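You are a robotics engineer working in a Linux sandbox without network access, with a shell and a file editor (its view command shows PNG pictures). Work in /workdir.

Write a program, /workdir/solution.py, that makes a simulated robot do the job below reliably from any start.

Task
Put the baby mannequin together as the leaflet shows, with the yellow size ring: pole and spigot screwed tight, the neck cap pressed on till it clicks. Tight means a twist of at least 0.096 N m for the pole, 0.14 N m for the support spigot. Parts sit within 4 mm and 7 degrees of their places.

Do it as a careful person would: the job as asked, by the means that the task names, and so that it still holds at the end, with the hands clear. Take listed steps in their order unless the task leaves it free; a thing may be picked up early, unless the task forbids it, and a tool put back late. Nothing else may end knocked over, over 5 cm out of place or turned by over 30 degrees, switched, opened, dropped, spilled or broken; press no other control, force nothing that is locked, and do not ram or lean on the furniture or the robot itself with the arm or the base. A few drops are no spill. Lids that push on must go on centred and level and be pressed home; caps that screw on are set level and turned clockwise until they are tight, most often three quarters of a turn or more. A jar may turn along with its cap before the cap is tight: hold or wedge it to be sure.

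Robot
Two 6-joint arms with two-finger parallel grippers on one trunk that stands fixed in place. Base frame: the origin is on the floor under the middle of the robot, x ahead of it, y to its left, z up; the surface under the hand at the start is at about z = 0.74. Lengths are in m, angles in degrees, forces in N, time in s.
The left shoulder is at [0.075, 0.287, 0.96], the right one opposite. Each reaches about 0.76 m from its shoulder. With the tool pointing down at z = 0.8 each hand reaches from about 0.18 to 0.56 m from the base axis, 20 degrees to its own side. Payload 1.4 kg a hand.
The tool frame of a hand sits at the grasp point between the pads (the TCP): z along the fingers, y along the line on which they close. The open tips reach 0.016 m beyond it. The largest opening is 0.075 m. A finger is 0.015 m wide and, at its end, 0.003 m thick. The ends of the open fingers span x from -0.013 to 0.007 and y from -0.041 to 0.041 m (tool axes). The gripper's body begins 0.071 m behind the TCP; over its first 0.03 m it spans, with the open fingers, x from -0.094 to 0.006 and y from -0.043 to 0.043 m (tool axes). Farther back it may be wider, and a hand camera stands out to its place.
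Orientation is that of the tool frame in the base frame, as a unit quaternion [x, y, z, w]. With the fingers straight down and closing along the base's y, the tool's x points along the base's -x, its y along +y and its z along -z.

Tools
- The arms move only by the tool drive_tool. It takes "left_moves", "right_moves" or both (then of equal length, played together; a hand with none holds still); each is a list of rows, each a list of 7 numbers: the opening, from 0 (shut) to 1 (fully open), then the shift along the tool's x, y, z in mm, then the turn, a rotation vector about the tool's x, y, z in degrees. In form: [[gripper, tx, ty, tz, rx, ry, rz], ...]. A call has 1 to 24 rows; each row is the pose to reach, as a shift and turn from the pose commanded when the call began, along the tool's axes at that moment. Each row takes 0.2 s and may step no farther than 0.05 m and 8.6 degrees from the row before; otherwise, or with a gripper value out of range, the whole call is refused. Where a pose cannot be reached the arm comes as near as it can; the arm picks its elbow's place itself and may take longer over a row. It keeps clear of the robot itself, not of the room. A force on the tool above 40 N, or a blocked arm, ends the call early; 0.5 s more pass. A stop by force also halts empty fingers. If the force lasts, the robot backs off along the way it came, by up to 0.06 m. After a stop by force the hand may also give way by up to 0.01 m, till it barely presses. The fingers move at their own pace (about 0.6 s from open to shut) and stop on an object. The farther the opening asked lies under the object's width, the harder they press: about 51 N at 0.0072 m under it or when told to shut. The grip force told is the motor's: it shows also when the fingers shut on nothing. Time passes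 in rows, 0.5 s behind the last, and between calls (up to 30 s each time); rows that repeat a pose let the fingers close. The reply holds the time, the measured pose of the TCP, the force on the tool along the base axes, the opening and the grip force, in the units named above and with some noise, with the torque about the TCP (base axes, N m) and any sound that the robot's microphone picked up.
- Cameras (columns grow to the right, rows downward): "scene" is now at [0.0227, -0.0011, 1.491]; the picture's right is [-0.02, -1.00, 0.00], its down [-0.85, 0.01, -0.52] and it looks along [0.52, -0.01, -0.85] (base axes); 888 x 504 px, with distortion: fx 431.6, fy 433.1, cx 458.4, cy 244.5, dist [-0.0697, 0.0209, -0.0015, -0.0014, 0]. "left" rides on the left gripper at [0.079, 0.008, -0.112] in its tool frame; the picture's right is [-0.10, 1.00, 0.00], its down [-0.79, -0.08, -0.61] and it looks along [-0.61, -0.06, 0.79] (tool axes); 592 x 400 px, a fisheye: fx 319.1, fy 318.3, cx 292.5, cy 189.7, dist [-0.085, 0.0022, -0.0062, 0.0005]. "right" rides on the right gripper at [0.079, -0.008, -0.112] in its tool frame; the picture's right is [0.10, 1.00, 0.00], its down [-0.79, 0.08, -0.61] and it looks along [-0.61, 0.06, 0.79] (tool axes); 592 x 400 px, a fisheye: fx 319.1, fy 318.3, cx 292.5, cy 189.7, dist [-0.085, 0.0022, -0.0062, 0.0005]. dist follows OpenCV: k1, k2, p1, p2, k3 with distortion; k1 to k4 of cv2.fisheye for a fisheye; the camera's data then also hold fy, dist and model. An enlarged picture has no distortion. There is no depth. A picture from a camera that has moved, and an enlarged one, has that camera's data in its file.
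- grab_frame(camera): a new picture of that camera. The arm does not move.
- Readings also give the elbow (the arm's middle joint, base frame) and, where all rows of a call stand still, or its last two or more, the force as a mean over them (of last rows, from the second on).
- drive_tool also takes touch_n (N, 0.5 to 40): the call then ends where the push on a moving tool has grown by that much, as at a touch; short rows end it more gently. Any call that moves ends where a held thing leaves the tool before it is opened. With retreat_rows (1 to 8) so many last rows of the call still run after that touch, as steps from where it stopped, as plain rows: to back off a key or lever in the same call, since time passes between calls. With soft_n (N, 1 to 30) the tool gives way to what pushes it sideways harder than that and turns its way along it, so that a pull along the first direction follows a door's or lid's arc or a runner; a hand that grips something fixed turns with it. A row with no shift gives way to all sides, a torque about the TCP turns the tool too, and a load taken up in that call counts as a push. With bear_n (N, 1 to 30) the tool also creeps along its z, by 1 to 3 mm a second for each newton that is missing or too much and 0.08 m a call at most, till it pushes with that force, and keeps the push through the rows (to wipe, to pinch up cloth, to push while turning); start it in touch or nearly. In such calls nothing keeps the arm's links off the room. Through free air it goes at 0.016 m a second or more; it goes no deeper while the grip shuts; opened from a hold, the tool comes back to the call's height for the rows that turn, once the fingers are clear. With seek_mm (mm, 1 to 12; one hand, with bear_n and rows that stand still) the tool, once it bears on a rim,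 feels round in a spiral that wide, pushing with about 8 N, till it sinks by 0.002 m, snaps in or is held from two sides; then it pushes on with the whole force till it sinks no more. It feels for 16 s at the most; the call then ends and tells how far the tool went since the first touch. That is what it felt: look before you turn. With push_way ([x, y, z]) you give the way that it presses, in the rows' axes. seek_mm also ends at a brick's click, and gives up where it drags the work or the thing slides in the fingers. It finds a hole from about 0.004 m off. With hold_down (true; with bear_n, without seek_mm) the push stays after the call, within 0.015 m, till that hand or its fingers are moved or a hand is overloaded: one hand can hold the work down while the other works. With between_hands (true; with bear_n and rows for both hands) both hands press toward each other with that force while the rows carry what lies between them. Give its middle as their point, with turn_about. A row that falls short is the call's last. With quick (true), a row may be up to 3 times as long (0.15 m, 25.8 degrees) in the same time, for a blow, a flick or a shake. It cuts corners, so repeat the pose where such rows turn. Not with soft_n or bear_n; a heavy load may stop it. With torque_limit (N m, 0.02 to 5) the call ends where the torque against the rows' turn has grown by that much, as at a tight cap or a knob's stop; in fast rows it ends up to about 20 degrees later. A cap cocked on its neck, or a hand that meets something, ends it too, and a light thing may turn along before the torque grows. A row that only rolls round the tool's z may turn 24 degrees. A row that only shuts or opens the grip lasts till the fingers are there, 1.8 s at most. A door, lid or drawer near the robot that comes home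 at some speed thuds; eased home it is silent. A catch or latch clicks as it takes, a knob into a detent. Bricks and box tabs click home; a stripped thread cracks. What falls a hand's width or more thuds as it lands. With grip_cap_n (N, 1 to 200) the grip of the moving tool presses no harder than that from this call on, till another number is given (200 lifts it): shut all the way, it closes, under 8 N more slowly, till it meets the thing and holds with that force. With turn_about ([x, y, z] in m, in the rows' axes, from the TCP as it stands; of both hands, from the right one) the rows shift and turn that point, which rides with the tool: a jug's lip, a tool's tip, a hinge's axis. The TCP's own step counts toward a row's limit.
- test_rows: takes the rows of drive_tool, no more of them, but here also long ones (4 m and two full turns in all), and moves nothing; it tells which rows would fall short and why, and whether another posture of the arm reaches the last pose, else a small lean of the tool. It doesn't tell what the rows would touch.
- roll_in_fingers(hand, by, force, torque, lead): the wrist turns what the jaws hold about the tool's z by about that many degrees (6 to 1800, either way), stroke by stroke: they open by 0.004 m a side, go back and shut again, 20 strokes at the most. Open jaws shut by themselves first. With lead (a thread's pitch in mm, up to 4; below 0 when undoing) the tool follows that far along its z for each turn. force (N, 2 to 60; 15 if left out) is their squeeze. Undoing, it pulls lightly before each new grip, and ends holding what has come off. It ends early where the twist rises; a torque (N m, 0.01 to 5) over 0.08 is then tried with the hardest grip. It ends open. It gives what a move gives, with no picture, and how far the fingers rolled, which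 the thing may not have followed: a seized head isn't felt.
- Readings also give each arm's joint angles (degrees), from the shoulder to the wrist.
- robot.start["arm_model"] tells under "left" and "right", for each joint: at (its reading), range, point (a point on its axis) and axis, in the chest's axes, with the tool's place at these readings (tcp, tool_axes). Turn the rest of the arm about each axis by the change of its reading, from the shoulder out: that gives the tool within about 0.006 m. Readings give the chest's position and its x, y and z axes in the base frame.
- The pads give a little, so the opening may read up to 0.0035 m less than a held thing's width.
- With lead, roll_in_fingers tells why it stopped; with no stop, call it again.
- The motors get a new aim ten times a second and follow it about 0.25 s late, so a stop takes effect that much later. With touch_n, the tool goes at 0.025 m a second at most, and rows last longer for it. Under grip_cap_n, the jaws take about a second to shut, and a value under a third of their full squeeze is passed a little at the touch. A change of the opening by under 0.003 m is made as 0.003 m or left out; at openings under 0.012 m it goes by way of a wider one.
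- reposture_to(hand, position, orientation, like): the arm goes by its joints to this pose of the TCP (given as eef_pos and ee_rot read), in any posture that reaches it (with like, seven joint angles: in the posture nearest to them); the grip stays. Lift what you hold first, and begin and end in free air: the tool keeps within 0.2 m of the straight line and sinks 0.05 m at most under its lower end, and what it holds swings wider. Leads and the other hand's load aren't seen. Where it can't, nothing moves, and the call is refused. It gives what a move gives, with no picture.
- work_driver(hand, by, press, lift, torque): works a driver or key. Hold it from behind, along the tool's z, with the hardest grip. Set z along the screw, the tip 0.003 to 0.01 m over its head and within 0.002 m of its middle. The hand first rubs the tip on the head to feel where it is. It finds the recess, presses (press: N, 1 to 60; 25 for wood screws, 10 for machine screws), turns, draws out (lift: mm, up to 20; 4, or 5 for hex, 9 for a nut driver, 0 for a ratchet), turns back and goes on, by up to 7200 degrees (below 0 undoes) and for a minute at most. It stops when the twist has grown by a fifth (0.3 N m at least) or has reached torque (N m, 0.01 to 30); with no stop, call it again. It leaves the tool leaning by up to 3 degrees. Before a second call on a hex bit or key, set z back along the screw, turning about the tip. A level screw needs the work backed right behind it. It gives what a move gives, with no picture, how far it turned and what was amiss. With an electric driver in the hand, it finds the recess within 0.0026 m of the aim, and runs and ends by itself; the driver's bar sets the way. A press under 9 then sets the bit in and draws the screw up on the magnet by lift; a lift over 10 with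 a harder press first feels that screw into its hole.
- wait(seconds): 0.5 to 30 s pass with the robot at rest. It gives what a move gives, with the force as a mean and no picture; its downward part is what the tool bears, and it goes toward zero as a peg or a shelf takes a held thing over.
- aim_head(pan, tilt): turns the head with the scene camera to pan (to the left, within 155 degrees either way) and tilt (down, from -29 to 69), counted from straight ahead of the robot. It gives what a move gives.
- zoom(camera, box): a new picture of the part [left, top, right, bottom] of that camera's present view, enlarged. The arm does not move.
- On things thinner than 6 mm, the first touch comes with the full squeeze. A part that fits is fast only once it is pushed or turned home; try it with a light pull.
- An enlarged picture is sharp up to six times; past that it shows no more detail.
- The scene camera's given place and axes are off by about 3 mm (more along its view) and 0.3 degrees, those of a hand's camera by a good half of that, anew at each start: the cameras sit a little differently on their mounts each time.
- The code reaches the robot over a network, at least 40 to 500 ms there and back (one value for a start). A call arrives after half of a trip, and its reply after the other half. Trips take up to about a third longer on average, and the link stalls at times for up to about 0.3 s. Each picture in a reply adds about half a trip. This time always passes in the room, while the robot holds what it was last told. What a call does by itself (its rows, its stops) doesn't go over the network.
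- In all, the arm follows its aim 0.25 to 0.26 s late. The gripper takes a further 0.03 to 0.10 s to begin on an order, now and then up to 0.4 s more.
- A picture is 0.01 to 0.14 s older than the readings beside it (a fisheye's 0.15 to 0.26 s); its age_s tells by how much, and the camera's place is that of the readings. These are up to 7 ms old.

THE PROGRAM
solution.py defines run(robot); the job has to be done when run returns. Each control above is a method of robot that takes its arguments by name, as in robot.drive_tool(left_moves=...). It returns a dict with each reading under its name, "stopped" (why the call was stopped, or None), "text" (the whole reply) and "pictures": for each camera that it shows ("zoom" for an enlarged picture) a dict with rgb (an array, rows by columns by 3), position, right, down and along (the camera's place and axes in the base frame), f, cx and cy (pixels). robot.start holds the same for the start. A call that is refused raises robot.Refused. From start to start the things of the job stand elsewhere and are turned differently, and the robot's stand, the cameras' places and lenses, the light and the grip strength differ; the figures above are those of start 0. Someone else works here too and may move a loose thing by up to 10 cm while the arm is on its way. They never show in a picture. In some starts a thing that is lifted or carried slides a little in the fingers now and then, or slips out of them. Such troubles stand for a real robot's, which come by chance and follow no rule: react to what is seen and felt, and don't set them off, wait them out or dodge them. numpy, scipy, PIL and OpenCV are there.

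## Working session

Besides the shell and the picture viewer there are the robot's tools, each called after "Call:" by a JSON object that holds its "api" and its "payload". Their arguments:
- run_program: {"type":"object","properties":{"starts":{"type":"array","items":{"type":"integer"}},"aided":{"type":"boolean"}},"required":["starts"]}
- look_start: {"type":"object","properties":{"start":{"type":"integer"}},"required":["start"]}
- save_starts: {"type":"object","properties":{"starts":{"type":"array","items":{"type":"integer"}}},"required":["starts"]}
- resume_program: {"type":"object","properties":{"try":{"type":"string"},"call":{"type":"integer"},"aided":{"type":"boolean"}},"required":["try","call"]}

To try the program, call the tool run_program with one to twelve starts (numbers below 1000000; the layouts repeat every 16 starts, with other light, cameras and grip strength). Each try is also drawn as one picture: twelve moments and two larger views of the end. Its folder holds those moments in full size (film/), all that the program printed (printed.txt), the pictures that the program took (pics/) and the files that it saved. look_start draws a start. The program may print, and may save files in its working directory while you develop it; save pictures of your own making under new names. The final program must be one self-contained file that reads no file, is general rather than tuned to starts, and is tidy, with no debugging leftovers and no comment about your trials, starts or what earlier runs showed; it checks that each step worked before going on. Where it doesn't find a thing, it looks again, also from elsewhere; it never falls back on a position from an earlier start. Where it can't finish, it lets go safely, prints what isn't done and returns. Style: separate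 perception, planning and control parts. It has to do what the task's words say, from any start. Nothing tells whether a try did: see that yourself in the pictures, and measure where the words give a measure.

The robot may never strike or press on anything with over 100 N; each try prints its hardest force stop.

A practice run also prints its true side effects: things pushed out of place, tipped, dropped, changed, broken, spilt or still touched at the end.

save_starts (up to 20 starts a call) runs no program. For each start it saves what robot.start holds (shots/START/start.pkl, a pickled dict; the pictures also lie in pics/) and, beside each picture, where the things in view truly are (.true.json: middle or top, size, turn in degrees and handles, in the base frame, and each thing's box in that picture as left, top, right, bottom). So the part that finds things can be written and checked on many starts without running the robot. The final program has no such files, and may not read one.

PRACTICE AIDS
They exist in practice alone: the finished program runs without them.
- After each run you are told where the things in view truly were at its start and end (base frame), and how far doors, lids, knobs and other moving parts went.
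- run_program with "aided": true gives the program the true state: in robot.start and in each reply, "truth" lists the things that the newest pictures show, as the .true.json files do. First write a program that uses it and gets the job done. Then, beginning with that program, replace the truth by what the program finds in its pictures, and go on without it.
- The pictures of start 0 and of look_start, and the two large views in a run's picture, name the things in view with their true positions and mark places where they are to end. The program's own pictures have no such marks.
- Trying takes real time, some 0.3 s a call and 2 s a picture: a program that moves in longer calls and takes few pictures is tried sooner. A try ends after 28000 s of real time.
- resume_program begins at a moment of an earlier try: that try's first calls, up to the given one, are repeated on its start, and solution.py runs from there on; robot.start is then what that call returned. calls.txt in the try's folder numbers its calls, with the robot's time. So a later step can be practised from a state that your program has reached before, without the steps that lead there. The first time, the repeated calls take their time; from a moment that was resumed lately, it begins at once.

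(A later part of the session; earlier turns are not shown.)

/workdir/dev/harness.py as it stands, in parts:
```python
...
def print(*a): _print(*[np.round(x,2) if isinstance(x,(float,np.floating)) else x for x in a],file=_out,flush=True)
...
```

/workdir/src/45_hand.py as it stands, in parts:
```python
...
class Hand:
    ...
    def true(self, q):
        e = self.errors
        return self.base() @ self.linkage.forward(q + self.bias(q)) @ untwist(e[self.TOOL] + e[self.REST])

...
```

```bash
cd /workdir; cat src/60_motion.py src/65_insert.py src/70_skills.py
```

```text
# ======================================================================================
# Control: moving the arms
# ======================================================================================

class Drive:
    """Moves one arm, making up for the friction and the softness of its joints."""
    STIFFNESS = np.array([80, 80, 80, 10, 10, 10.0])
    PLAY = np.array([0.35, 1.4, 1.0, 1.35, 1.0, 1.05]) * DEG
    TAP = np.array([0.75, 1.8, 1.55, 1.7, 1.25, 1.2]) * DEG

    def __init__(self, cell, hand):
        self.cell, self.hand = cell, hand
        self.aim, self.drift, self.grip = hand.q.copy(), np.zeros(6), 1.0
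        self.taps, self.play = np.array([self.TAP, self.TAP]), self.PLAY.copy()
        self.record = []

    def rows(self, rows, **options):
        return self.cell.call("drive_tool", **{self.hand.name + "_moves": rows}, **options)

    def sag(self, q):
        return self.drift - self.hand.load_torque(q) / self.STIFFNESS

    def command(self, postures, **options):
        """Sends the motors through these postures, one a row."""
        postures = np.clip(postures, self.hand.linkage.low, self.hand.linkage.high)
        marks = [self.aim]
        for q in postures:
            step = twist(inv(self.hand.told(marks[-1])) @ self.hand.told(q))
            count = int(max(norm(step[:3]) / 0.046, norm(step[3:]) / (8 * DEG))) + 1
            marks += list(np.linspace(marks[-1], q, count + 1)[1:])
        for i in range(1, len(marks), 24):
            back = inv(self.hand.told(self.aim))
            steps = [twist(back @ self.hand.told(q)) for q in marks[i:i + 24]]
            reply = self.rows([[self.grip, *(s[:3] / MM).tolist(), *(s[3:] / DEG).tolist()] for s in steps],
                              **options)
            self.aim = marks[i:i + 24][-1]
            if reply["stopped"]:
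                self.aim = self.hand.q + self.sag(self.hand.q)
                break
        return reply

    def led(self, marks):
        """The aims that take the joints through these postures, each led by its friction."""
        lead, leads = np.zeros(6), []
        for step in np.diff(marks, axis=0):
            lead = np.clip(lead + step / (0.15 * DEG), -1, 1)
            leads.append(lead * self.play)
        return np.array([q + self.sag(q) for q in marks[1:]]) + leads, leads[-1]

    def follow(self, postures, pace=0.03, free=True, **options):
        """Moves through read postures by so much a row."""
        marks = [self.hand.q]
        for q in postures:
            step = twist(inv(self.hand.told(marks[-1])) @ self.hand.told(q))
            size = max(norm(step[:3]), 0.22 * norm(step[3:]), 0.15 * np.abs(q - marks[-1]).max())
            marks += list(np.linspace(marks[-1], q, int(size / pace) + 2)[1:])
        aims, lead = self.led(np.array(marks))
        reply = self.command([*aims, aims[-1], aims[-1], aims[-1] - lead], **options)
        if not reply["stopped"] and free:
            miss = np.clip(marks[-1] - self.hand.q, -0.8 * DEG, 0.8 * DEG)
            self.play = np.clip(self.play + 0.3 * miss * lead / self.play, 0.5 * self.PLAY, 1.7 * self.PLAY)
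            self.record.append((marks[-1], lead / self.play, marks[-1] - self.hand.q, marks[-1] - marks[-2], self.hand.load and self.hand.load.name))
        return reply

    def straight(self, T, pace, start=None):
        start = self.hand.tool.T if start is None else start
        step = twist(inv(start) @ T)
        count = int(max(norm(step[:3]), 0.22 * norm(step[3:])) / pace) + 1
        return [self.hand.solve(blend(start, T, t)) for t in np.arange(1, count + 1) / count]

    def line(self, T, pace=0.01, **options):
        """Moves the tool straight to a true pose."""
        return self.follow(self.straight(T, pace), 1.5 * pace, **options)

    def reach(self, T, point=(0, 0, 0), within=2.5 * MM, pace=0.01, **options):
        """Moves straight to a true pose, and once more where this point ends too far off."""
        for _ in range(2):
            reply = self.line(T, pace, **options)
            if reply["stopped"] or norm(apply(T, point) - apply(self.hand.tool.T, point)) < within:
                break
        return reply

    def tap(self, wanted):
        """Moves the joints by small angles with one short pulse, and learns how hard that takes."""
        before, joints = self.hand.q, np.arange(6)
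        way = np.sign(wanted) * (np.abs(wanted) > 0.03 * DEG)
        side = (way > 0).astype(int)
        size = self.taps[side, joints] + np.minimum(np.abs(wanted), 0.8 * DEG) / 0.6
        rest = before + self.sag(before)
        self.command([rest + way * size, rest + wanted.clip(-0.3 * DEG, 0.3 * DEG) * np.abs(way)])
        went = (self.hand.q - before) * way
        seen = np.where(went > 0.07 * DEG, size - went / 0.6, np.maximum(size, self.taps[side, joints] + 0.15 * DEG))
        self.taps[side, joints] += np.abs(way) * 0.75 * (seen - self.taps[side, joints])
        self.taps = self.taps.clip(0.4 * self.TAP, 1.7 * self.TAP)

    def trim(self, T, point=(0, 0, 0), within=1.0 * MM, tries=8):
        """Taps the joints till this point of the tool is near its place in the true pose."""
        for _ in range(tries):
            miss = apply(T, point) - apply(self.hand.tool.T, point)
            askew = rotvec(T[:3, :3] @ self.hand.tool.T[:3, :3].T)
            if norm(miss) < within and norm(askew) < 1.2 * DEG:
                return True
            A = self.hand.jacobian(point) / np.repeat([0.3 * MM, 0.5 * DEG], 3)[:, None]
            b = np.r_[miss / (0.3 * MM), askew / (0.5 * DEG)]
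            self.tap(np.linalg.solve(A.T @ A + np.diag((np.array([1, 0.6, 0.6, 2, 2, 2]) * DEG / 4) ** -2), A.T @ b))
        return False

    def landing(self, point, mouth):
        """Lowered by the shoulder alone: the turn to the mouth's level, the miss there, its slopes."""
        J = self.hand.jacobian(point)[:3]
        gap = mouth - apply(self.hand.tool.T, point)
        slant = J[:2, 1] / J[2, 1]
        return gap[2] / J[2, 1], gap[:2] - slant * gap[2], J[:2] - np.outer(slant, J[2])

    def steer(self, point, mouth, within=0.25 * MM, tries=10):
        """Taps the finer joints till the shoulder's arc would take the point to the mouth."""
        ease = np.array([0.2, 0, 0.05, 1, 1, 0.5])
        for _ in range(tries):
            _, miss, A = self.landing(point, mouth)
            if norm(miss) < within or norm(miss) > 10 * MM:
                return norm(miss) < within
            self.tap(ease * (A.T @ np.linalg.solve((A * ease) @ A.T, miss)))
        return False

    def force_aim(self, point, force):
        """What to add to the motors' aim so that this point of the tool pushes with a force."""
        return self.hand.jacobian(point)[:3].T @ force / self.STIFFNESS

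    def lower(self, point, mouth, depth, force=4.0):
        """Lowers the point by the shoulder alone, till it is so deep in the mouth or bears on it."""
        q, level = self.hand.q, mouth[2] - depth
        extra = self.force_aim(point, -force * UP)
        rest = q + self.sag(q) + np.clip(extra / 2, -0.55 * self.play, 0.55 * self.play)
        rest[1] = (q + self.sag(q))[1] + self.play[1]
        travel, done = self.landing(point, mouth)[0], -0.5 * DEG
        for share in (0.3, 0.65, 1.0):
            goal = travel + share * max(extra[1], 1.2 * DEG)
            steps = np.linspace(done, goal, int(abs(goal - done) / (0.2 * DEG)) + 2)[1:]
            self.command([rest + np.eye(6)[1] * s for s in [*steps, goal]])
            done = goal
            if apply(self.hand.tool.T, point)[2] < level:
                return True
        return False

    def push(self, point, force, path=(), sway=np.zeros(3), pace=1.2 * MM):
        """Pushes with a force while heading through true poses, swaying by a force meanwhile."""
        q, start, marks = self.hand.q, self.hand.tool.T, []
        extra = self.force_aim(point, force)
        for T in path:
            marks += self.straight(T, pace, start)
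            start = T
        if marks:
            aims = self.led(np.array([q, *marks]))[0]
        else:
            aims = np.tile(q + self.sag(q) + np.eye(6)[1] * np.sign(extra[1]) * self.play[1],
                           (int(norm(force) / 2) + 2, 1))
        rows = np.arange(1, len(aims) + 1)[:, None]
        aims = aims + extra * np.minimum(2 * rows / norm(force), 1) + self.force_aim(point, sway) * np.sin(rows * np.pi / 3)
        rest = aims[-1] - self.force_aim(point, sway) * np.sin(len(aims) * np.pi / 3)
        return self.command([*aims, rest])

    def sync(self):
        """Makes the motors' aim known again, in free air."""
        T = self.hand.told(self.hand.q)
        self.aim = self.hand.q.copy()
        return self.cell.call("reposture_to", hand=self.hand.name, position=T[:3, 3].tolist(),
                              orientation=Rotation.from_matrix(T[:3, :3]).as_quat().tolist(),
                              like=np.insert(self.aim / DEG, 2, 0).tolist())

    def relax(self):
        return self.command([self.hand.q + self.sag(self.hand.q)] * 2)

    def set_grip(self, opening, **options):
        self.grip = float(np.clip(opening / OPEN, 0, 1))
        return self.rows([[self.grip, 0, 0, 0, 0, 0, 0]], **options)


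class Insertion:
    """Brings the part in a hand down onto its host, till it has this pose in the host's frame."""
    HOVER = 7 * MM

    def __init__(self, skills, hand, host, seat):
        self.cell, self.hand, self.drive = skills.cell, hand, skills.drives[hand]
        self.body, self.host, self.joint = hand.load, host, JOINTS[hand.load.name]
        self.seat = seat
        if not self.joint.ways:
            turned = inv(host.world()) @ self.body.world()
            self.seat = pose(rot(swing(turned[:3, 2], UP)) @ turned[:3, :3], seat[:3, 3])
        self.outward = unit((host.world() - hand.base())[:3, 3] * (1, 1, 0))
        self.low_side = -self.outward
        self.across = np.cross(UP, self.low_side)

    def lip(self):
        return apply(self.body.T, self.joint.lip)

    def mouth(self):
        return apply(self.host.world() @ self.seat, self.joint.lip) + UP * self.joint.travel

    def gap(self):
        return apply(self.hand.tool.T, self.lip()) - self.mouth()

    def tool(self, gap, tilt=0.0):
        """The tool's pose with the part's lip so far from the mouth, dipping on the low side."""
        R = rot(self.across * tilt) @ (self.host.world() @ self.seat)[:3, :3]
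        return pose(R, self.mouth() + gap) @ shift(-self.joint.lip) @ inv(self.body.T)

    def look(self, reach=2.5 * MM):
        cell, body, hand = self.cell, self.body, self.hand
        point = apply(body.world(), self.joint.lip)
        views = [cell.view(hand), cell.view(hand, point, max(0.08, 2 * body.shape.radius))]
        if reach > 3 * MM:
            views.append(cell.view(None, point, 3 * body.shape.radius + 0.06))
        before = body.T.copy()
        loose = [body, *cell.named("foot")] + [b for b in cell.named("cover") if b.parent and b is not body]
        fit = cell.observe(views, loose, [hand], reach)
        note("  look", [round(fit.support(b, v)[0], 2) for b in (body, self.host) for v in views], "in hand", twist(inv(before) @ body.T) * 1e3)
        picture("work_" + body.name, views, fit)

    def report(self, what):
        gap = self.gap() / MM
        note("  " + what, np.array([gap @ self.low_side, gap @ self.across, gap[2]]), self.hand.force, self.cell.robot.n, truth(self.cell, self.body))

    def entered(self):
        return self.gap()[2] < -self.joint.bite

    def hover(self, aim):
        """Holds the part over its mouth, so that lowering it by the shoulder lands it at the aim."""
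        drive, joint = self.drive, self.joint
        J = self.hand.jacobian(self.lip())[:3, 1]
        drive.reach(self.tool(aim + J / J[2] * self.HOVER, joint.tilt), self.lip(), 3 * MM)
        for _ in range(3):
            self.look()
            self.report("hover")
            if norm(drive.landing(self.lip(), self.mouth() + aim)[1]) < 1.4 * joint.within:
                break
            drive.steer(self.lip(), self.mouth() + aim, joint.within)

    def hook(self):
        """Draws the tilted part over the rim till its low side catches and it sinks."""
        for pull in (1.5, 2.5, 3.5, 4.5):
            gap = self.gap()
            if self.entered() or gap @ self.low_side < -2.5 * MM:
                break
            path = [self.tool(gap - self.low_side * 2.5 * MM - UP * 1.5 * MM, self.joint.tilt)]
            self.drive.push(self.lip(), -pull * self.low_side - 1.5 * UP, path, 2 * self.across, 0.5 * MM)
            self.report("drawn")

    def stir(self):
        for way in (self.across, self.outward):
            if not self.entered():
                self.drive.push(self.lip(), -2 * UP, [self.tool(self.gap() - UP * 4 * MM)], 3 * way, 0.4 * MM)
                self.report("stirred")

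    def withdraw(self):
        gap = self.gap()
        self.drive.reach(shift(UP * (0.012 - gap[2])) @ self.hand.tool.T, self.lip(), 4 * MM, 0.004, free=False)

    def attempt(self, aside):
        joint = self.joint
        aim = self.low_side * joint.offset + aside
        self.hover(aim)
        self.drive.lower(self.lip(), self.mouth() + aim, joint.bite, 3.0)
        self.report("lowered")
        if joint.tilt:
            self.hook()
        else:
            self.stir()
        return self.entered()

    def settle(self):
        """Rights the part and pushes it down to its seat."""
        joint, gap = self.joint, self.gap()
        path = [self.tool(gap * (1, 1, 0) + UP * max(gap[2] - 3 * MM, -joint.travel))] if joint.tilt else []
        self.drive.push(self.lip(), -joint.force * UP, path + [self.tool(-UP * joint.travel)], pace=2.5 * MM)
        self.report(f"pushed of {joint.travel / MM:.1f}")
        self.drive.relax()

    def run(self):
        self.look(5 * MM)
        for aside in (0, 1, -1, 0, 2, -2):
            if self.attempt(self.across * aside * MM):
                return self.settle()
            self.withdraw()
        raise Trouble(f"the {self.body.name} does not go on")

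# ======================================================================================
# Control: skills
# ======================================================================================

class Skills:
    PARKED = np.array([-62, 4, 96, 78, 90, 0]) * DEG

    def __init__(self, robot):
        self.cell = Cell(robot)
        self.planner = Planner(self.cell)
        self.drives = {hand: Drive(self.cell, hand) for hand in self.cell.hands}

    def travel_to(self, hand, actual, pace=0.03):
        on_tool, upright = hand.tool_balls(hand.width), None
        if hand.load:
            on_tool = np.r_[on_tool, cover_balls(hand.load.shape, hand.load.T)]
            upright = hand.load.T[:3, 2] if hand.load.shape.radius > 0.085 else None
        way = self.planner.room(hand).route(hand.q + hand.bias(hand.q), actual, on_tool, upright)
        reply = self.drives[hand].follow([q - hand.bias(q - hand.bias(q)) for q in way], pace)
        if reply["stopped"]:
            raise Trouble(f"the {hand.name} arm was stopped on its way: {reply['stopped']}")

    def travel(self, hand, T):
        self.travel_to(hand, hand.solve(T) + hand.bias(hand.solve(T)), 0.02 if hand.load else 0.03)

    def park(self, hand):
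        if np.abs(hand.q - self.PARKED).max() > 8 * DEG:
            self.travel_to(hand, self.PARKED + hand.bias(self.PARKED))

    def calibrate(self, hand):
        """Looks at the things from several postures, to learn how the arm truly stands."""
        mounted = False
        for x, y, z, azimuth, tilt in ((0.33, 0.22, 1.0, -15, 0), (0.40, 0.12, 1.02, -60, 25),
                                       (0.42, 0.2, 1.02, 20, 10), (0.36, 0.3, 1.0, -75, -5)):
            self.travel(hand, pose(leaning(azimuth * DEG * hand.side, tilt * DEG), (x, y * hand.side, z)))
            mounted = mounted or self.cell.find_mount(hand)
            note("locate", hand.name, mounted, self.cell.locate(hand), hand.doubt() / MM)
        self.park(hand)

    def pick(self, hand, body, i, squeeze=200):
        cell, drive, grasps = self.cell, self.drives[hand], GRASPS[body.name]
        self.park(cell.other(hand))
        drive.grip = grasps.opening[i] / OPEN
        self.travel(hand, body.world() @ grasps.T[i] @ shift(UP * -Planner.BACK))
        for back in (0.018, 0):
            views = [cell.view(hand), cell.view(None, body.middle(), 3 * body.shape.radius)]
            fit = cell.observe(views, [body], [hand])
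            note("pick look", np.round(fit.support(body), 2), np.round(fit.support(), 2))
            drive.line(body.world() @ grasps.T[i] @ shift(UP * -back))
        T = body.world() @ grasps.T[i]
        drive.trim(T, within=1.2 * MM)
        note("after trim", twist(inv(T) @ hand.tool.T) * 1e3)
        drive.set_grip(0, grip_cap_n=squeeze)
        note("width", hand.width / MM, grasps.width[i] / MM, hand.squeeze)
        body.join(hand.tool)
        body.T = shift(-EY * apply(body.T, grasps.T[i][:3, 3])[1]) @ body.T
        body.spread = np.diag(np.repeat([1.5 * MM, 2 * DEG], 3) ** 2)
        hand.load = body
        drive.line(shift(UP * 0.04) @ hand.tool.T)

    def release(self, hand, opening, parent=None):
        body, drive = hand.load, self.drives[hand]
        body.join(parent)
        hand.load = None
        drive.set_grip(opening)
        drive.line(hand.tool.T @ shift(UP * -Planner.BACK))

    def stroke(self, hand, axis, angles, force, **options):
        """Turns the tool about an upright axis through these angles, bearing down meanwhile."""
        drive, T = self.drives[hand], hand.tool.T
        postures = np.array([hand.solve(turn(UP * a, axis) @ T) for a in angles])
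        bearing = [hand.linkage.jacobian(q)[2] * -force / drive.STIFFNESS for q in postures[1:]]
        aims = drive.led(postures)[0] + bearing
        return drive.command([*aims, aims[-1]], **options)[hand.name + "_torque"][2]

    def screw(self, body, height, needed):
        cell, foot = self.cell, self.cell.named("foot")[0]
        hand, first, last = self.planner.strokes(apply(body.world(), (0, 0, height)))
        note("screw with", hand.name, first / DEG, last / DEG)
        drive, opening, level = self.drives[hand], 0.042, apply(body.world(), (0, 0, height))[2]

        def tool(azimuth, rise=0.0):
            return pose(leaning(azimuth, 0), (*foot.world()[:2, 3], level + rise))

        self.park(cell.other(hand))
        drive.grip = opening / OPEN
        self.travel(hand, tool(first, 0.05))
        cell.observe([cell.view(hand), cell.view(hand, body.middle(), 0.1)], [foot], [hand], 4 * MM)
        drive.line(tool(first))
        free = []
        for count in range(14):
            cell.observe([cell.view(hand)], [foot], [hand], 3 * MM)
            drive.trim(tool(first, hand.tool.T[2, 3] - level), within=1.5 * MM, tries=3)
            drive.set_grip(0, grip_cap_n=200)
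            twists = []
            for _ in range(4):
                angles = np.linspace(0, (last - first) / 4, int((first - last) / (28 * DEG)) + 2)
                twists.append(self.stroke(hand, foot.world()[:3, 3], angles, 4.0))
                if free and twists[-1] - np.median(free) > 0.1 and len(twists) > 1 and twists[-2] - np.median(free) > 0.1:
                    break
            note("  stroke", count, np.array(twists), hand.width / MM, hand.squeeze, truth(cell, body), truth(cell, foot))
            tight = len(free) and min(twists[-2:]) - np.median(free) > 0.1
            free += twists
            drive.relax()
            drive.set_grip(opening)
            if tight:
                break
            now = first + wrap(yaw_of(hand.tool.T) + np.pi - first + np.pi - 0.3) - np.pi + 0.3
            drive.follow([hand.solve(tool(a)) for a in np.linspace(now, first, 20)], 0.04)
        drive.line(shift(UP * 0.045) @ hand.tool.T)

    def mount(self, body, seats=None):
        joint = JOINTS[body.name]
        host = self.cell.named(joint.host)[0]
        seats = joint.seats() if seats is None else seats
        rise = joint.travel + (0.085 if body.name == "hip" else 0.02)
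        cost, hand, i, goal = self.planner.transfer(body, host.world() @ seats, rise)
        note("mount", body.name, cost, hand and hand.name, i, goal is not None and (goal @ GRASPS[body.name].T[i])[:3, 2])
        seat = inv(host.world()) @ goal
        self.pick(hand, body, i)
        self.travel(hand, shift(UP * rise) @ goal @ inv(body.T))
        Insertion(self, hand, host, seat).run()
        if body.name == "cap":
            for force in (10, 20, 28):
                reply = self.drives[hand].push(apply(body.T, joint.lip), -force * UP)
                note("  press", force, hand.force, says(reply), truth(self.cell, body))
            self.drives[hand].relax()
        self.release(hand, GRASPS[body.name].opening[i], host)
        note("  released", truth(self.cell, body), truth(self.cell, self.cell.named("foot")[0]))
        body.T = pose(rot(UP * yaw_of(body.T if not joint.ways else seat)), seat[:3, 3])
```

```bash
cd /workdir; cat dev/harness.py dev/lib.py exp/e1.py dev/build.sh; cat /tmp/t.py /tmp/t2.py
```

```text
# ---------------------------------------------------------------- dev harness
import pickle, os, time, sys
from PIL import Image
np.set_printoptions(precision=2, suppress=True, linewidth=170)
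NAMES={'mannequin foot':'foot','cover ring':'cover','yellow size ring':'yellow','hip piece':'hip','waist piece':'waist','chest piece':'chest','neck piece':'neck','mannequin arm':'arm','pole':'pole','support spigot':'spigot','neck cap':'cap','peg board':'board','arm holder':'holder','blue size ring':'blue'}
_out=open('out.txt','w');_print=print
def print(*a): _print(*[np.round(x,2) if isinstance(x,(float,np.floating)) else x for x in a],file=_out,flush=True)
class Spy:
    def __init__(s,robot): s.r=robot;s.start=robot.start;s.Refused=robot.Refused;s.n=0;s.log=[];s.truth=robot.start.get('truth');s.last=robot.start;s.seen={}
    def __getattr__(s,k):
        def f(**a):
            r=getattr(s.r,k)(**a);s.n+=1;s.last=r
            if r.get('truth'):
                s.truth=r['truth']
                for t in r['truth']: s.seen[NAMES.get(t['name'])]=t
            s.log.append((s.n,k,a,{x:y for x,y in r.items() if x!='pictures'}));return r
        return f
_vi=View.__init__
def _keep(self,picture,*a): _vi(self,picture,*a);self.rgb=picture['rgb'];self.picture=picture
View.__init__=_keep
def draw(view,fit=None,bodies=(),scale=1):
    img=cv2.resize(view.rgb,None,fx=scale,fy=scale,interpolation=cv2.INTER_CUBIC)
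    es=[e for e in fit.edges if e.view is view] if fit else [Edges(view,b,list(bodies),.002,300) for b in bodies]
    for e in es:
        if not e.count: continue
        P=view.project(apply(e.body.world(),e.local));fo=e.found if fit else np.ones(len(P))
        for p,f in zip(P,fo): cv2.circle(img,tuple(int(x) for x in ((p+.5)*scale-.5)*16),14,(0,255,0) if f>.4 else (255,0,0),-1,cv2.LINE_AA,4)
    return img
def sheet(name,imgs,cols=None):
    cols=cols or len(imgs);rows=[imgs[i:i+cols] for i in range(0,len(imgs),cols)]
    im=Image.new('RGB',(max(sum(i.shape[1] for i in r) for r in rows),sum(max(i.shape[0] for i in r) for r in rows)));y=0
    for r in rows:
        x=0
        for i in r: im.paste(Image.fromarray(i),(x,y));x+=i.shape[1]
        y+=max(i.shape[0] for i in r)
    im.save(name+'.jpg',quality=88)
def from_truth(cell,truth):
    "bodies from the practice aid, refined on zooms"
    things=[];views=[]
    for t in truth:
        n=NAMES.get(t['name'])
        if not n: continue
        sh=SHAPES[n];R=rot(UP*t['yaw']*DEG);b=Body(n,sh,pose(R,np.array(t['centre'])-R@sh.centre));b.truth=t
        if t['tilt']==0: b.T[2,3]=TABLE_Z
        things.append(b)
    cell.things=things;up=[b for b in things if b.truth['tilt']==0]
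    for b in things: b.view=cell.view(None,np.array(b.truth['centre']),2.4*b.shape.radius)
    for reach in (.008,.002):
        Fit([b.view for b in up],up,[Prior(cell.head,[.004,.004,.008,.006,.006,.006])]+[Prior(b,[.0005,.0005,1e-5,1e-4,1e-4,.01]) for b in up],(),reach,80)
    for b in up: b.spread=np.diag(np.array([.0005,.0005,.0002,.003,.003,.01])**2)
    for b in things:
        if b in up: continue
        c=np.array(b.truth['centre']);best=[];v=b.view;arm=b.name=='arm'
        for yaw in np.arange(0,360,15)*DEG:
          for roll in (np.arange(0,360,30)*DEG if arm else [0]):
           for pitch in ([90] if arm and b.truth['tilt']>55 else [90,60,30,10] if arm else [b.truth['tilt']]):
            R=rot(UP*yaw)@rot(EY*pitch*DEG)@rot(UP*roll)@(rot(EY*13*DEG) if arm else np.eye(3))
            if abs(np.degrees(angle(R[:,2],UP))-b.truth['tilt'])>14: continue
            b.T=pose(R,c-R@b.shape.centre)
            if arm: sc=np.mean(v.sample(v.project(apply(b.T,cloud(b.shape,.01)))[None])[0][:,0])
            else: sc=np.mean(Edges(v,b,up,.0015,60).score[:,0])
            best.append((sc,b.T))
        best.sort(key=lambda x:-x[0]);res=[]
        for _,T in best[:16 if arm else 5]:
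            mid=Frame(T@shift(b.shape.centre));b.parent=mid;b.T=shift(-b.shape.centre)
            f=Fit([v],[b],[Prior(mid,[.001]*3+[.3]*3)],up,reach=.012 if arm else .005,count=60)
            res.append((f.support()[0]-abs(np.degrees(angle(b.world()[:3,2],UP))-b.truth['tilt'])/50,b.world()));b.parent=None
        res.sort(key=lambda x:-x[0]);b.T=res[0][1]
def vs_truth(spy,b):
    ts=[t for t in spy.truth or [] if NAMES.get(t['name'])==b.name]
    if not ts: return f'{b.name}: no truth'
    t=min(ts,key=lambda t:norm(t['centre']-b.middle()))
    return f"{b.name} true {t['centre']} tilt {t['tilt']} yaw {t['yaw']} | est-true {(b.middle()-t['centre'])/MM} tilt {np.degrees(angle(b.world()[:3,2],UP)):.1f} yaw {np.degrees(yaw_of(b.world())):.0f}"
def save_state(job,name):
    c=job.cell;fr={id(h.tool):h.name for h in c.hands};fr.update({id(b):i for i,b in enumerate(c.things)})
    d=dict(n=c.robot.n,head=c.head.T,things=[(b.name,b.T,b.spread,fr.get(id(b.parent))) for b in c.things],
      hands=[({k:getattr(h,k) for k in('errors','covariance','lash','mount','q','width')},fr.get(id(h.load)),{k:v for k,v in vars(job.drives[h]).items() if k not in('cell','hand')}) for h in c.hands],extra=getattr(job,'memory',None))
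    pickle.dump(d,open(name+'.pkl','wb'));print(f'[saved {name} at call {c.robot.n}]')
def load_state(robot,path,make):
    d=pickle.load(open(path,'rb'));st=pickle.load(open(os.path.dirname(path)+'/start.pkl','rb'))
    spy=Spy(robot);now=spy.start;spy.start=st;spy.n=d['n'];pickle.dump(st,open('start.pkl','wb'));job=make(spy);c=job.cell
    c.head=Frame(d['head']);c.things=[Body(n,SHAPES[n],T) for n,T,_,_ in d['things']]
    fr={h.name:h.tool for h in c.hands};fr.update(dict(enumerate(c.things)))
    for b,(_,_,sp,par) in zip(c.things,d['things']): b.spread=sp;b.parent=fr.get(par)
    for h,(v,load,dr) in zip(c.hands,d['hands']):
        vars(h).update(v);h.load=fr.get(load);vars(job.drives[h]).update({k:x for k,x in dr.items() if k in vars(job.drives[h])});h.read(now)
    if d['extra'] is not None: job.memory=d['extra']
    return job
def begin(robot,make):
    pickle.dump(robot.start,open('start.pkl','wb'));return make(Spy(robot))
def finish(job): pickle.dump(job.cell.robot.log,open('log.pkl','wb'))
def says(r): return ' | '.join(l for l in r['text'].split('\n') if not any(l.startswith(k) for k in('left_','right_','chest','head','time','truth')))[:600]
def note(*a): print(*a)
_pn={}
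def picture(tag,views,fit=None,bodies=()):
    _pn[tag]=_pn.get(tag,0)+1;sheet(f'{tag}_{_pn[tag]}',[draw(v,fit,bodies) for v in views])
def truth(cell,b):
    ts=[t for t in cell.robot.truth or [] if NAMES.get(t['name'])==b.name]
    if not ts: return f'<{b.name} ?>'
    t=min(ts,key=lambda t:norm(t['centre']-b.middle()))
    return f"<{b.name} {np.round(np.array(t['centre'])*1e3).astype(int)} y{t['yaw']:.0f} t{t['tilt']} err {np.round((b.middle()-t['centre'])/MM,1)}>"
import glob,os,pickle,json,time,sys
import numpy as np
from PIL import Image
np.set_printoptions(precision=3,suppress=True,linewidth=170)
for _f in sorted(glob.glob('/workdir/src/*.py')): exec(compile(open(_f).read(),_f,'exec'))
def loadpic(path):
    p=json.load(open(path[:-4]+'.json'));p={k:(np.array(v) if isinstance(v,list) else v) for k,v in p.items()}
    p['rgb']=np.array(Image.open(path).convert('RGB'));return p
def mkview(p,*a):
    v=View(p,*a);v.rgb=p['rgb'];return v
def draw(view,bodies,fit=None,scale=1,crop=None,scenery=()):
    img=cv2.resize(view.rgb,None,fx=scale,fy=scale,interpolation=cv2.INTER_CUBIC);allp=[]
    for b in bodies:
        es=[e for e in fit.edges if e.view is view and e.body is b] if fit else [Edges(view,b,list(bodies)+list(scenery),.002,300)]
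        for e in es:
            if not e.count: continue
            P=view.project(apply(b.world(),e.local));allp.append(P);fo=e.found if fit else np.ones(len(P))
            for p,f in zip(P,fo): cv2.circle(img,tuple(int(x) for x in ((p+.5)*scale-.5)*16),14,(0,255,0) if f>.4 else (255,0,0),-1,cv2.LINE_AA,4)
    if crop and allp:
        P=np.concatenate(allp);c=(P.min(0)+P.max(0))/2*scale
        img=cv2.getRectSubPix(img,crop,(float(int(c[0])),float(int(c[1]))))
    return img
def grid(imgs,cols,path='/tmp/a.png'):
    W=max(i.shape[1] for i in imgs);H=max(i.shape[0] for i in imgs)
    im=Image.new('RGB',(W*cols,H*((len(imgs)+cols-1)//cols)))
    for k,i in enumerate(imgs): im.paste(Image.fromarray(i),((k%cols)*W,(k//cols)*H))
    im.save(path)
NAMES={'mannequin foot':'foot','cover ring':'cover','yellow size ring':'yellow','hip piece':'hip','waist piece':'waist','chest piece':'chest','neck piece':'neck','mannequin arm':'arm','pole':'pole','support spigot':'spigot','neck cap':'cap','peg board':'board','arm holder':'holder','blue size ring':'blue'}
class Fake:
    def __init__(s,start): s.start=start
def note(*a): print(*a)
def layout_truth(s):
    out=[]
    for f in glob.glob(f'/workdir/shots/{s}/pics/*.true.json'):
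        d=json.load(open(f))
        for t in (d if isinstance(d,list) else d['things']):
            if t['name'] in NAMES and not any(o['name']==t['name'] and o['centre']==t['centre'] for o in out): out.append(t)
    return out
def fake_cell(s,rng):
    c=Cell(Fake(pickle.load(open(f'/workdir/shots/{s}/start.pkl','rb'))))
    for t in layout_truth(s):
        n=NAMES[t['name']]
        if n=='arm': rest=RESTS[n][0 if t['tilt']>101 else 6 if t['tilt']<80 else rng.choice([3,9])];yaw=rng.uniform(0,6.3)
        elif n in('pole','spigot'): rest=RESTS[n][0];yaw=rng.uniform(0,6.3)
        else: rest=RESTS[n][0];yaw=t['yaw']*DEG
        c.things.append(Body(n,SHAPES[n],pose(rot(UP*yaw),(*t['centre'][:2],0))@rest))
    return c
def look_both(job,hand,target,tag=None,reach=4*MM,point=None,span=.09):
    c=job.cell;b=hand.load;point=apply(b.world(),(0,0,0)) if point is None else point
    views=[c.view(hand),c.view(hand,point,span),c.view(None,point,span)]
    before=b.T.copy()
    fit=c.observe(views,[b,target],[hand],reach)
    print('  look',b.name,'support',[np.round(fit.support(b,v),2).tolist() for v in views],[np.round(fit.support(target,v),2).tolist() for v in views],'moved in hand',twist(inv(before)@b.T)*1e3)
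    if tag: sheet(tag,[draw(v,fit) for v in views])
    return fit
def aim_at(job,hand,goal,lift,within=.7*MM):
    "bring the held body to goal raised by lift"
    b=hand.load;d=job.drives[hand];T=shift(UP*lift)@goal@inv(b.T)
    if norm(T[:3,3]-hand.tool.T[:3,3])>.003: d.line(T)
    e0=twist(inv(goal)@b.world())*1e3;n=job.cell.robot.n
    ok=d.trim(T,b.T[:3,3],within);print('  aim',lift,'line',e0,'trim',twist(inv(goal)@b.world())*1e3,ok,job.cell.robot.n-n)
def round_goal(b,seat):
    "seat pose with the yaw that the held body has"
    return pose(rot(swing(b.world()[:3,2],seat[:3,2]))@b.world()[:3,:3],seat[:3,3])
def startup(robot):
    job=begin(robot,Skills);c=job.cell
    for h in c.hands: job.drives[h].follow([job.PARKED])
    c.call('aim_head',pan=8,tilt=56);r=c.robot.grab_frame(camera='scene');c.head=Frame(View.told(r['pictures']['scene']))
    from_truth(c,r['truth'])
    for b in c.things: print(vs_truth(c.robot,b))
    for h in c.hands: job.calibrate(h)
    save_state(job,'calibrated');return job
def insert_trial(job,hand,target,mouth_z,depth,tag=None,point=(0,0,0),force=4,stay=False,enter=2.5):
    c=job.cell;b=hand.load;d=job.drives[hand];n0=c.robot.n
    def rel(): return apply(inv(target.world()),apply(b.world(),point))/MM-(0,0,mouth_z)
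    def look(tag=None):
        p=apply(b.world(),point);views=[c.view(hand),c.view(hand,p,.08)];fit=c.observe(views,[b,target],[hand],2.5*MM)
        if tag: sheet(tag,[draw(v,fit) for v in views])
    seat=round_goal(b,target.world()@shift(UP*mouth_z*MM))
    d.line(shift(UP*.007)@seat@shift(-np.array(point))@inv(b.T));msg=f'hover {rel()}'
    for k in range(4):
        look(tag and tag+'_a');pt=apply(b.T,point);mouth=apply(target.world(),(0,0,mouth_z*MM))
        miss=d.landing(pt,mouth)[1];msg+=f' miss {miss/MM}'
        if norm(miss)<.3*MM or k==3: break
        n=c.robot.n;d.steer(pt,mouth);msg+=f' taps {c.robot.n-n}'
    msg+=f' at {rel()}';n=c.robot.n;ok=d.lower(pt,mouth,enter*MM);msg+=f' lowered{c.robot.n-n} {rel()}';look(tag and tag+'_b');msg+=f' seen {rel()}'
    if not ok:
        d.push(pt,-2.5*UP,None,3.);msg+=f' STIRRED {rel()}';look();msg+=f' seen {rel()}';ok=rel()[2]<-1.5
    if ok:
        d.push(pt,-force*UP,round_goal(b,target.world()@shift(UP*(mouth_z-depth)*MM))@shift(-np.array(point))@inv(b.T));msg+=f' pushed {rel()}';look(tag and tag+'_c');msg+=f' seen {rel()}'
    print('trial',ok,c.robot.n-n0,msg)
    if not(ok and stay): d.line(shift(UP*(.014-rel()[2]*MM))@hand.tool.T,.004,free=False)
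    return ok
def show_record(d):
    for q,l,m,st,ld in d.record: print('rec',np.round(l,1),np.round(m/DEG,2),np.round(st/DEG,1),ld)
def take_from_above(job,b,z,opening=.04,hand=None):
    c=job.cell;best=(np.inf,)
    for h in [hand] if hand else c.hands:
        az=np.arange(-180,180,10)*DEG;T=poses(leaning(az,0*az),apply(b.world(),(0,0,z*MM)));m=h.margin(h.rough(T));m2=np.min([np.roll(m,k) for k in range(-6,7)],0)
        k=np.argmax(m2);print(h.name,'margins',np.round(m/DEG).astype(int),'best az',az[k]/DEG)
        if -m2[k]<best[0]: best=(-m2[k],h,az[k])
    _,hand,az=best;d=job.drives[hand];job.park(c.other(hand));d.grip=opening/OPEN
    goal=lambda back: pose(leaning(az,0),apply(b.world(),(0,0,z*MM+back)))
    job.travel(hand,goal(.055));foot=c.named('foot')[0]
    for back in (.03,0):
        views=[c.view(hand),c.view(hand,b.middle(),.1)];fit=c.observe(views,[foot],[hand],4*MM,marks=c.things);d.line(goal(back))
    print('before trim',twist(inv(goal(0))@hand.tool.T)*1e3);d.trim(goal(0),within=.8*MM);print('after',twist(inv(goal(0))@hand.tool.T)*1e3)
    return hand
def truths(c,*names):
    c.robot.grab_frame(camera='right');c.robot.grab_frame(camera='scene')
    for n in names:
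        t=c.robot.seen.get(n);print('   ',n,t and (t['centre'],t['yaw'],t['tilt']))
def tr(c,*names): return ' '.join(f"{n} {c.robot.seen[n]['centre']} {c.robot.seen[n]['yaw']} t{c.robot.seen[n]['tilt']}" for n in names)
def arc(job,hand,T0,axis,a0,a1,force,**opt):
    d=job.drives[hand];qs=[hand.solve(turn(UP*a,axis)@T0) for a in np.linspace(a0,a1,int(abs(a1-a0)/(7*DEG))+2)]
    aims,lead=d.led(np.array(qs));aims=[a+hand.linkage.jacobian(q)[:3].T@(-force*UP)/d.STIFFNESS for a,q in zip(aims,qs[1:])]
    r=d.command([*aims,aims[-1]],**opt);return r,(qs[-1]-hand.q)/DEG
def screw_trial(job,hand,b,z,strokes,span=160,squeeze=30,force=4,opening=.04,names=('foot','pole'),pieces=4,**opt):
    c=job.cell;d=job.drives[hand];foot=c.named('foot')[0];mid=yaw_of(hand.tool.T)+np.pi;height=apply(b.world(),(0,0,z*MM))[2]
    for k in range(strokes):
        axis=foot.world()[:3,3].copy();axis[2]=height;T=pose(leaning(mid+span/2*DEG,0),axis)
        now=wrap(yaw_of(hand.tool.T)+np.pi-mid);Tn=pose(leaning(mid+now,0),axis)
        d.follow([hand.solve(turn(UP*a,axis)@Tn) for a in np.linspace(0,span/2*DEG-now,20)],.04)
        fit=c.observe([c.view(hand)],[foot],[hand],3*MM,marks=c.things);axis=foot.world()[:3,3].copy();axis[2]=height;T=pose(leaning(mid+span/2*DEG,0),axis)
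        e0=twist(inv(T)@hand.tool.T)*1e3;d.trim(pose(T[:3,:3],[*axis[:2],hand.tool.T[2,3]]),within=1.2*MM,tries=3);e1=twist(inv(T)@hand.tool.T)*1e3
        d.set_grip(0,grip_cap_n=squeeze);T0=hand.tool.T.copy();print(f'stroke {k} arrive {e0[:3]} trim {e1[:3]} shut {twist(inv(T)@T0)[:3]*1e3} w {hand.width/MM:.1f} sq {hand.squeeze}',tr(c,*names))
        for j in range(pieces):
            r,lag=arc(job,hand,T0,axis,-span*DEG*j/pieces,-span*DEG*(j+1)/pieces,force,**opt)
            print('    lag',lag,'F',hand.force,'tz',r[hand.name+'_torque'][2],'off',(hand.tool.T[:3,3]-T0[:3,3])/MM,tr(c,*names),r['stopped'] or '',says(r))
            if r['stopped']: break
        d.relax();d.set_grip(opening)
def hook_trial(job,hand,host,seat,tilt,delta,error,side=2.5,down=3.,sway=1.5,stay=False):
    c=job.cell;body=hand.load;d=job.drives[hand];joint=JOINTS[body.name];n0=c.robot.n
    A=unit((host.world()[:3,3]-hand.base()[:3,3])*[1,1,0]);B=np.cross(UP,A)
    T=host.world()@seat;R=T[:3,:3] if joint.ways else rot(swing(body.world()[:3,2],T[:3,2]))@body.world()[:3,:3]
    lip=lambda:apply(body.T,joint.lip)
    mouth=lambda:apply(host.world()@seat,joint.lip)+UP*joint.travel
    def gap(): g=apply(hand.tool.T,lip())-mouth();return np.array([g@A,g@B,g[2]])/MM
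    def tool(p,t): return pose(rot(B*t*DEG)@R,p)@shift(-joint.lip)@inv(body.T)
    off=(delta+error[0])*MM*A+error[1]*MM*B
    d.line(tool(mouth()+off+UP*.008+A*.003,tilt));msg=''
    for k in range(3):
        p=apply(body.world(),joint.lip);c.observe([c.view(hand),c.view(hand,p,.08)],[body,c.named('foot')[0]],[hand],2.5*MM,marks=[b for b in c.things if b.name!='cover'])
        if norm(d.landing(lip(),mouth()+off)[1])<.6*MM: break
        d.steer(lip(),mouth()+off,.4*MM)
    d.lower(lip(),mouth()+off,joint.bite,3.);msg+=f' landed {gap()}'
    here=apply(hand.tool.T,lip());p1=here-A*(delta+.5)*MM-UP*.003
    d.push(lip(),-side*A-down*UP,[tool(p1,tilt)],B*sway,.6*MM);msg+=f' drawn {gap()}'
    here=apply(hand.tool.T,lip());d.push(lip(),-side*.6*A-down*UP,[tool(here-UP*.004,0)],B*sway,3*MM);msg+=f' righted {gap()}'
    ok=gap()[2]<-joint.bite/MM
    print('hook',ok,tilt,delta,error,c.robot.n-n0,msg,truth(c,body),truth(c,c.named('foot')[0])[:22])
    if not(ok and stay): d.line(shift(UP*(.015-gap()[2]*MM))@hand.tool.T,.004,free=False)
    return ok
def resume20(robot):
    job=load_state(robot,'/workdir/runs/020_start0/pole_axial.pkl',Skills);c=job.cell;c.robot.n=415
    c.named('pole')[0].T=shift(UP*22*MM);h=c.hands[0];d=job.drives[h];d.aim=h.q+d.sag(h.q)
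    d.line(shift(UP*.05)@h.tool.T);d.sync();return job
def fetch(job,body,seats=None):
    joint=JOINTS[body.name];host=job.cell.named(joint.host)[0];rise=joint.travel+.02
    cost,hand,i,goal=job.planner.transfer(body,host.world()@(joint.seats() if seats is None else seats),rise);seat=inv(host.world())@goal
    job.pick(hand,body,i);job.travel(hand,shift(UP*rise)@goal@inv(body.T));return hand,host,seat,i
#!/bin/bash
# dev/build.sh [experiment.py]: solution.py = src + (harness + experiment)
cd /workdir
if [ -n "$1" ]; then cat src/*.py dev/harness.py "$1" > solution.py; else cat src/*.py > solution.py; fi
python -c "import ast;ast.parse(open('solution.py').read())"
exec(open('/workdir/dev/lib.py').read())
print([round(np.degrees(angle(r[:3,2],UP))) for r in RESTS['arm']],[round(np.degrees(angle(RESTS[n][0][:3,2],UP))) for n in('pole','spigot')])
rng=np.random.default_rng(0)
for s in range(16):
    c=fake_cell(s,rng);p=Planner(c);N=lambda n:c.named(n)[0];msg=f'{s} n={len(c.things)}'
    foot=N('foot')
    for z in (.809,.86):
        h,a,b=p.strokes(np.r_[foot.T[:2,3],z]);msg+=f' span {h and h.name[0]}{(a-b)/DEG:.0f}'
    for n in ('cover','pole','yellow','spigot','hip','waist','chest','arm','arm','neck','cap'):
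        bs=[b for b in c.named(n) if b.parent is None];j=JOINTS[n];host=N(j.host) if c.named(j.host) else None
        if not bs or host is None: msg+=f' {n} missing';continue
        b=bs[0];seats=j.seats() if n=='arm' else j.seat[None]
        if n=='arm': seats=[x for x in seats if not any(o.parent and np.allclose(o.T,x) for o in c.named(n))]
        if n=='hip': seats=[inv(host.world())@pose(rot(UP*np.pi/2),apply(host.world(),j.seat[:3,3]))]
        t=time.time();cost,mv=p.plan(b,[host.world()@x for x in seats],j.travel+.02);t=time.time()-t
        msg+=f" | {n} {cost:.1f} {''.join(m.hand.name[0] for m in mv)}"+(f' {t:.0f}s' if t>1 else '')
        b.T=inv(host.world())@mv[-1].site.T if mv else seats[0];b.parent=host
        if n in('pole','spigot'): b.T=shift(-UP*.005)@b.T
    print(msg,flush=True)
exec(open('/workdir/dev/lib.py').read())
rng=np.random.default_rng(0)
def desc(site):
    n0=np.isfinite(site.costs).any(-1).sum(1)
    for h in range(2):
        for g in np.flatnonzero(np.isfinite(site.costs[h]).any(-1)): site.check(h,g)
    return f"{n0}->{np.isfinite(site.costs).any(-1).sum(1)}"
for s in (0,1,2,8,11):
    c=fake_cell(s,rng);p=Planner(c);N=lambda n:c.named(n)[0];msg=f'{s}'
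    for n in ('cover','pole','yellow','spigot','hip','waist','chest','arm','arm','neck','cap'):
        bs=[b for b in c.named(n) if b.parent is None];j=JOINTS[n];host=N(j.host)
        b=bs[0];seats=j.seats() if n=='arm' else j.seat[None]
        if n=='arm': seats=[x for x in seats if not any(o.parent and np.allclose(o.T,x) for o in c.named(n))]
        if n=='hip': seats=[inv(host.world())@pose(rot(UP*np.pi/2),apply(host.world(),j.seat[:3,3]))]
        cost,mv=p.plan(b,[host.world()@x for x in seats],j.travel+.02)
        if cost>9:
            print(s,n,cost,b.middle(),'src',desc(Site(p.rooms(),GRASPS[n],b.world(),.04)),'src alone',desc(Site(p.rooms([b]),GRASPS[n],b.world(),.04)),'end',[desc(Site(p.rooms([b]),GRASPS[n],host.world()@x,j.travel+.02)) for x in seats],'spots',len(p.free_spots(b)))
        b.T=inv(host.world())@mv[-1].site.T if mv else seats[0];b.parent=host
        if n in('pole','spigot'): b.T=shift(-UP*.005)@b.T
print(np.degrees(c.hands[0].linkage.low),np.degrees(c.hands[0].linkage.high))
```

View /workdir/start0/pics/000_scene.png

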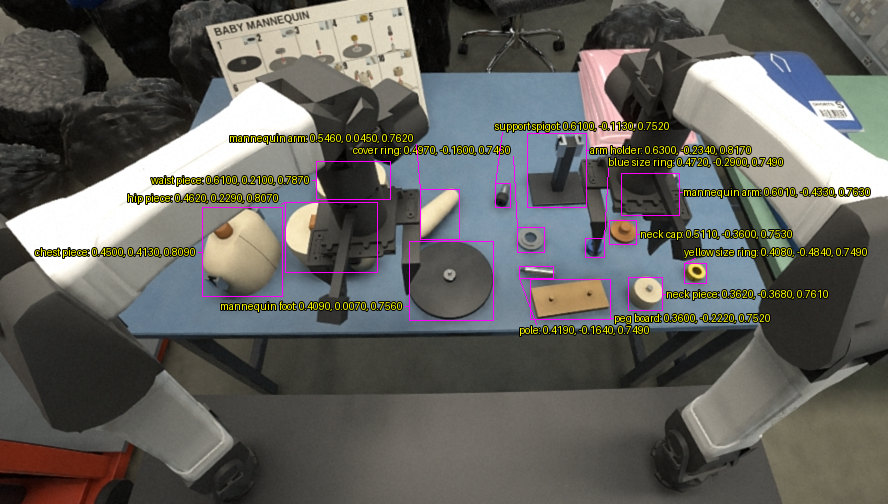

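```bash
cd /workdir; ls runs/ | tr '\n' ' '; ls runs/009_start0 runs/009_start0/pics | head -60 | tr '\n' ' '; python - <<'E'
import json,glob
f=sorted(glob.glob('/workdir/shots/0/pics/*scene.true.json'))[0]
d=json.load(open(f))
for t in (d if isinstance(d,list) else d['things']): print(t)
E
```

```text
002_start5 003_start5 004_start0 005_start0 005_start3 006_start0 007_start0 009_start0 009_start1 009_start13 009_start2 009_start3 009_start8 010_start16 010_start21 011_start0 012_start0 013_start0 014_start0 014_start21 015_start0 016_start0 017_start0 018_start0 019_start0 020_start0 021_start0 022_start0 023_start0 runs/009_start0: calls.txt film film.png log.pkl pics printed.txt solution.py  runs/009_start0/pics: 000_left.json 000_left.png 000_right.json 000_right.png 000_scene.json 000_scene.png 005_scene.json 005_scene.png 006_zoom.json 006_zoom.png 007_zoom.json 007_zoom.png 008_zoom.json 008_zoom.png 009_zoom.json 009_zoom.png 010_zoom.json 010_zoom.png 011_zoom.json 011_zoom.png 012_zoom.json 012_zoom.png 013_zoom.json 013_zoom.png 014_zoom.json 014_zoom.png 015_zoom.json 015_zoom.png 016_zoom.json 016_zoom.png 017_zoom.json 017_zoom.png 018_zoom.json 018_zoom.png 019_zoom.json 019_zoom.png 020_zoom.json 020_zoom.png {'name': 'mannequin foot', 'centre': [0.409, 0.007, 0.756], 'size': [0.17, 0.17, 0.033], 'yaw': 81.0, 'tilt': 0, 'foot_top_z': [0.74, 0.773], 'box': [409, 241, 493, 320]}
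{'name': 'cover ring', 'centre': [0.497, -0.16, 0.746], 'size': [0.054, 0.054, 0.012], 'yaw': -68.0, 'tilt': 0, 'foot_top_z': [0.74, 0.752], 'box': [517, 227, 544, 252]}
{'name': 'yellow size ring', 'centre': [0.408, -0.484, 0.749], 'size': [0.034, 0.034, 0.018], 'yaw': 152.0, 'tilt': 0, 'foot_top_z': [0.74, 0.758], 'box': [684, 263, 706, 283]}
{'name': 'hip piece', 'centre': [0.462, 0.229, 0.807], 'size': [0.156, 0.118, 0.134], 'yaw': -91.0, 'tilt': 0, 'foot_top_z': [0.74, 0.874], 'box': [285, 202, 377, 272]}
{'name': 'waist piece', 'centre': [0.61, 0.21, 0.787], 'size': [0.15, 0.12, 0.094], 'yaw': 86.0, 'tilt': 0, 'foot_top_z': [0.74, 0.834], 'box': [316, 161, 390, 199]}
{'name': 'chest piece', 'centre': [0.45, 0.413, 0.809], 'size': [0.166, 0.114, 0.137], 'yaw': 167.0, 'tilt': 0, 'foot_top_z': [0.74, 0.877], 'box': [202, 207, 282, 296]}
{'name': 'neck piece', 'centre': [0.362, -0.368, 0.761], 'size': [0.054, 0.054, 0.043], 'yaw': 148.0, 'tilt': 0, 'foot_top_z': [0.74, 0.783], 'box': [628, 277, 662, 310]}
{'name': 'mannequin arm', 'centre': [0.601, -0.433, 0.763], 'size': [0.078, 0.05, 0.144], 'yaw': 52.0, 'tilt': 99, 'foot_top_z': [0.707, 0.82], 'box': [621, 173, 679, 215]}
{'name': 'mannequin arm', 'centre': [0.546, 0.045, 0.762], 'size': [0.078, 0.05, 0.144], 'yaw': -38.0, 'tilt': 67, 'foot_top_z': [0.698, 0.826], 'box': [420, 189, 459, 239]}
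{'name': 'pole', 'centre': [0.419, -0.164, 0.749], 'size': [0.018, 0.018, 0.066], 'yaw': -9.0, 'tilt': 90, 'foot_top_z': [0.738, 0.76], 'box': [519, 266, 553, 278]}
{'name': 'support spigot', 'centre': [0.61, -0.113, 0.752], 'size': [0.027, 0.027, 0.054], 'yaw': 59.0, 'tilt': 95, 'foot_top_z': [0.732, 0.771], 'box': [495, 183, 510, 207]}
{'name': 'neck cap', 'centre': [0.511, -0.36, 0.753], 'size': [0.055, 0.055, 0.027], 'yaw': -85.0, 'tilt': 0, 'foot_top_z': [0.74, 0.767], 'box': [609, 220, 636, 244]}
{'name': 'peg board', 'centre': [0.36, -0.222, 0.752], 'size': [0.14, 0.06, 0.024], 'yaw': -83.0, 'tilt': 0, 'foot_top_z': [0.74, 0.764], 'box': [530, 279, 610, 319]}
{'name': 'blue size ring', 'centre': [0.472, -0.29, 0.749], 'size': [0.034, 0.034, 0.018], 'yaw': -90.0, 'tilt': 0, 'foot_top_z': [0.74, 0.758], 'box': [585, 238, 604, 257]}
{'name': 'arm holder', 'centre': [0.63, -0.234, 0.817], 'size': [0.12, 0.09, 0.155], 'yaw': -88.0, 'tilt': 0, 'foot_top_z': [0.74, 0.895], 'box': [527, 133, 586, 207]}
```

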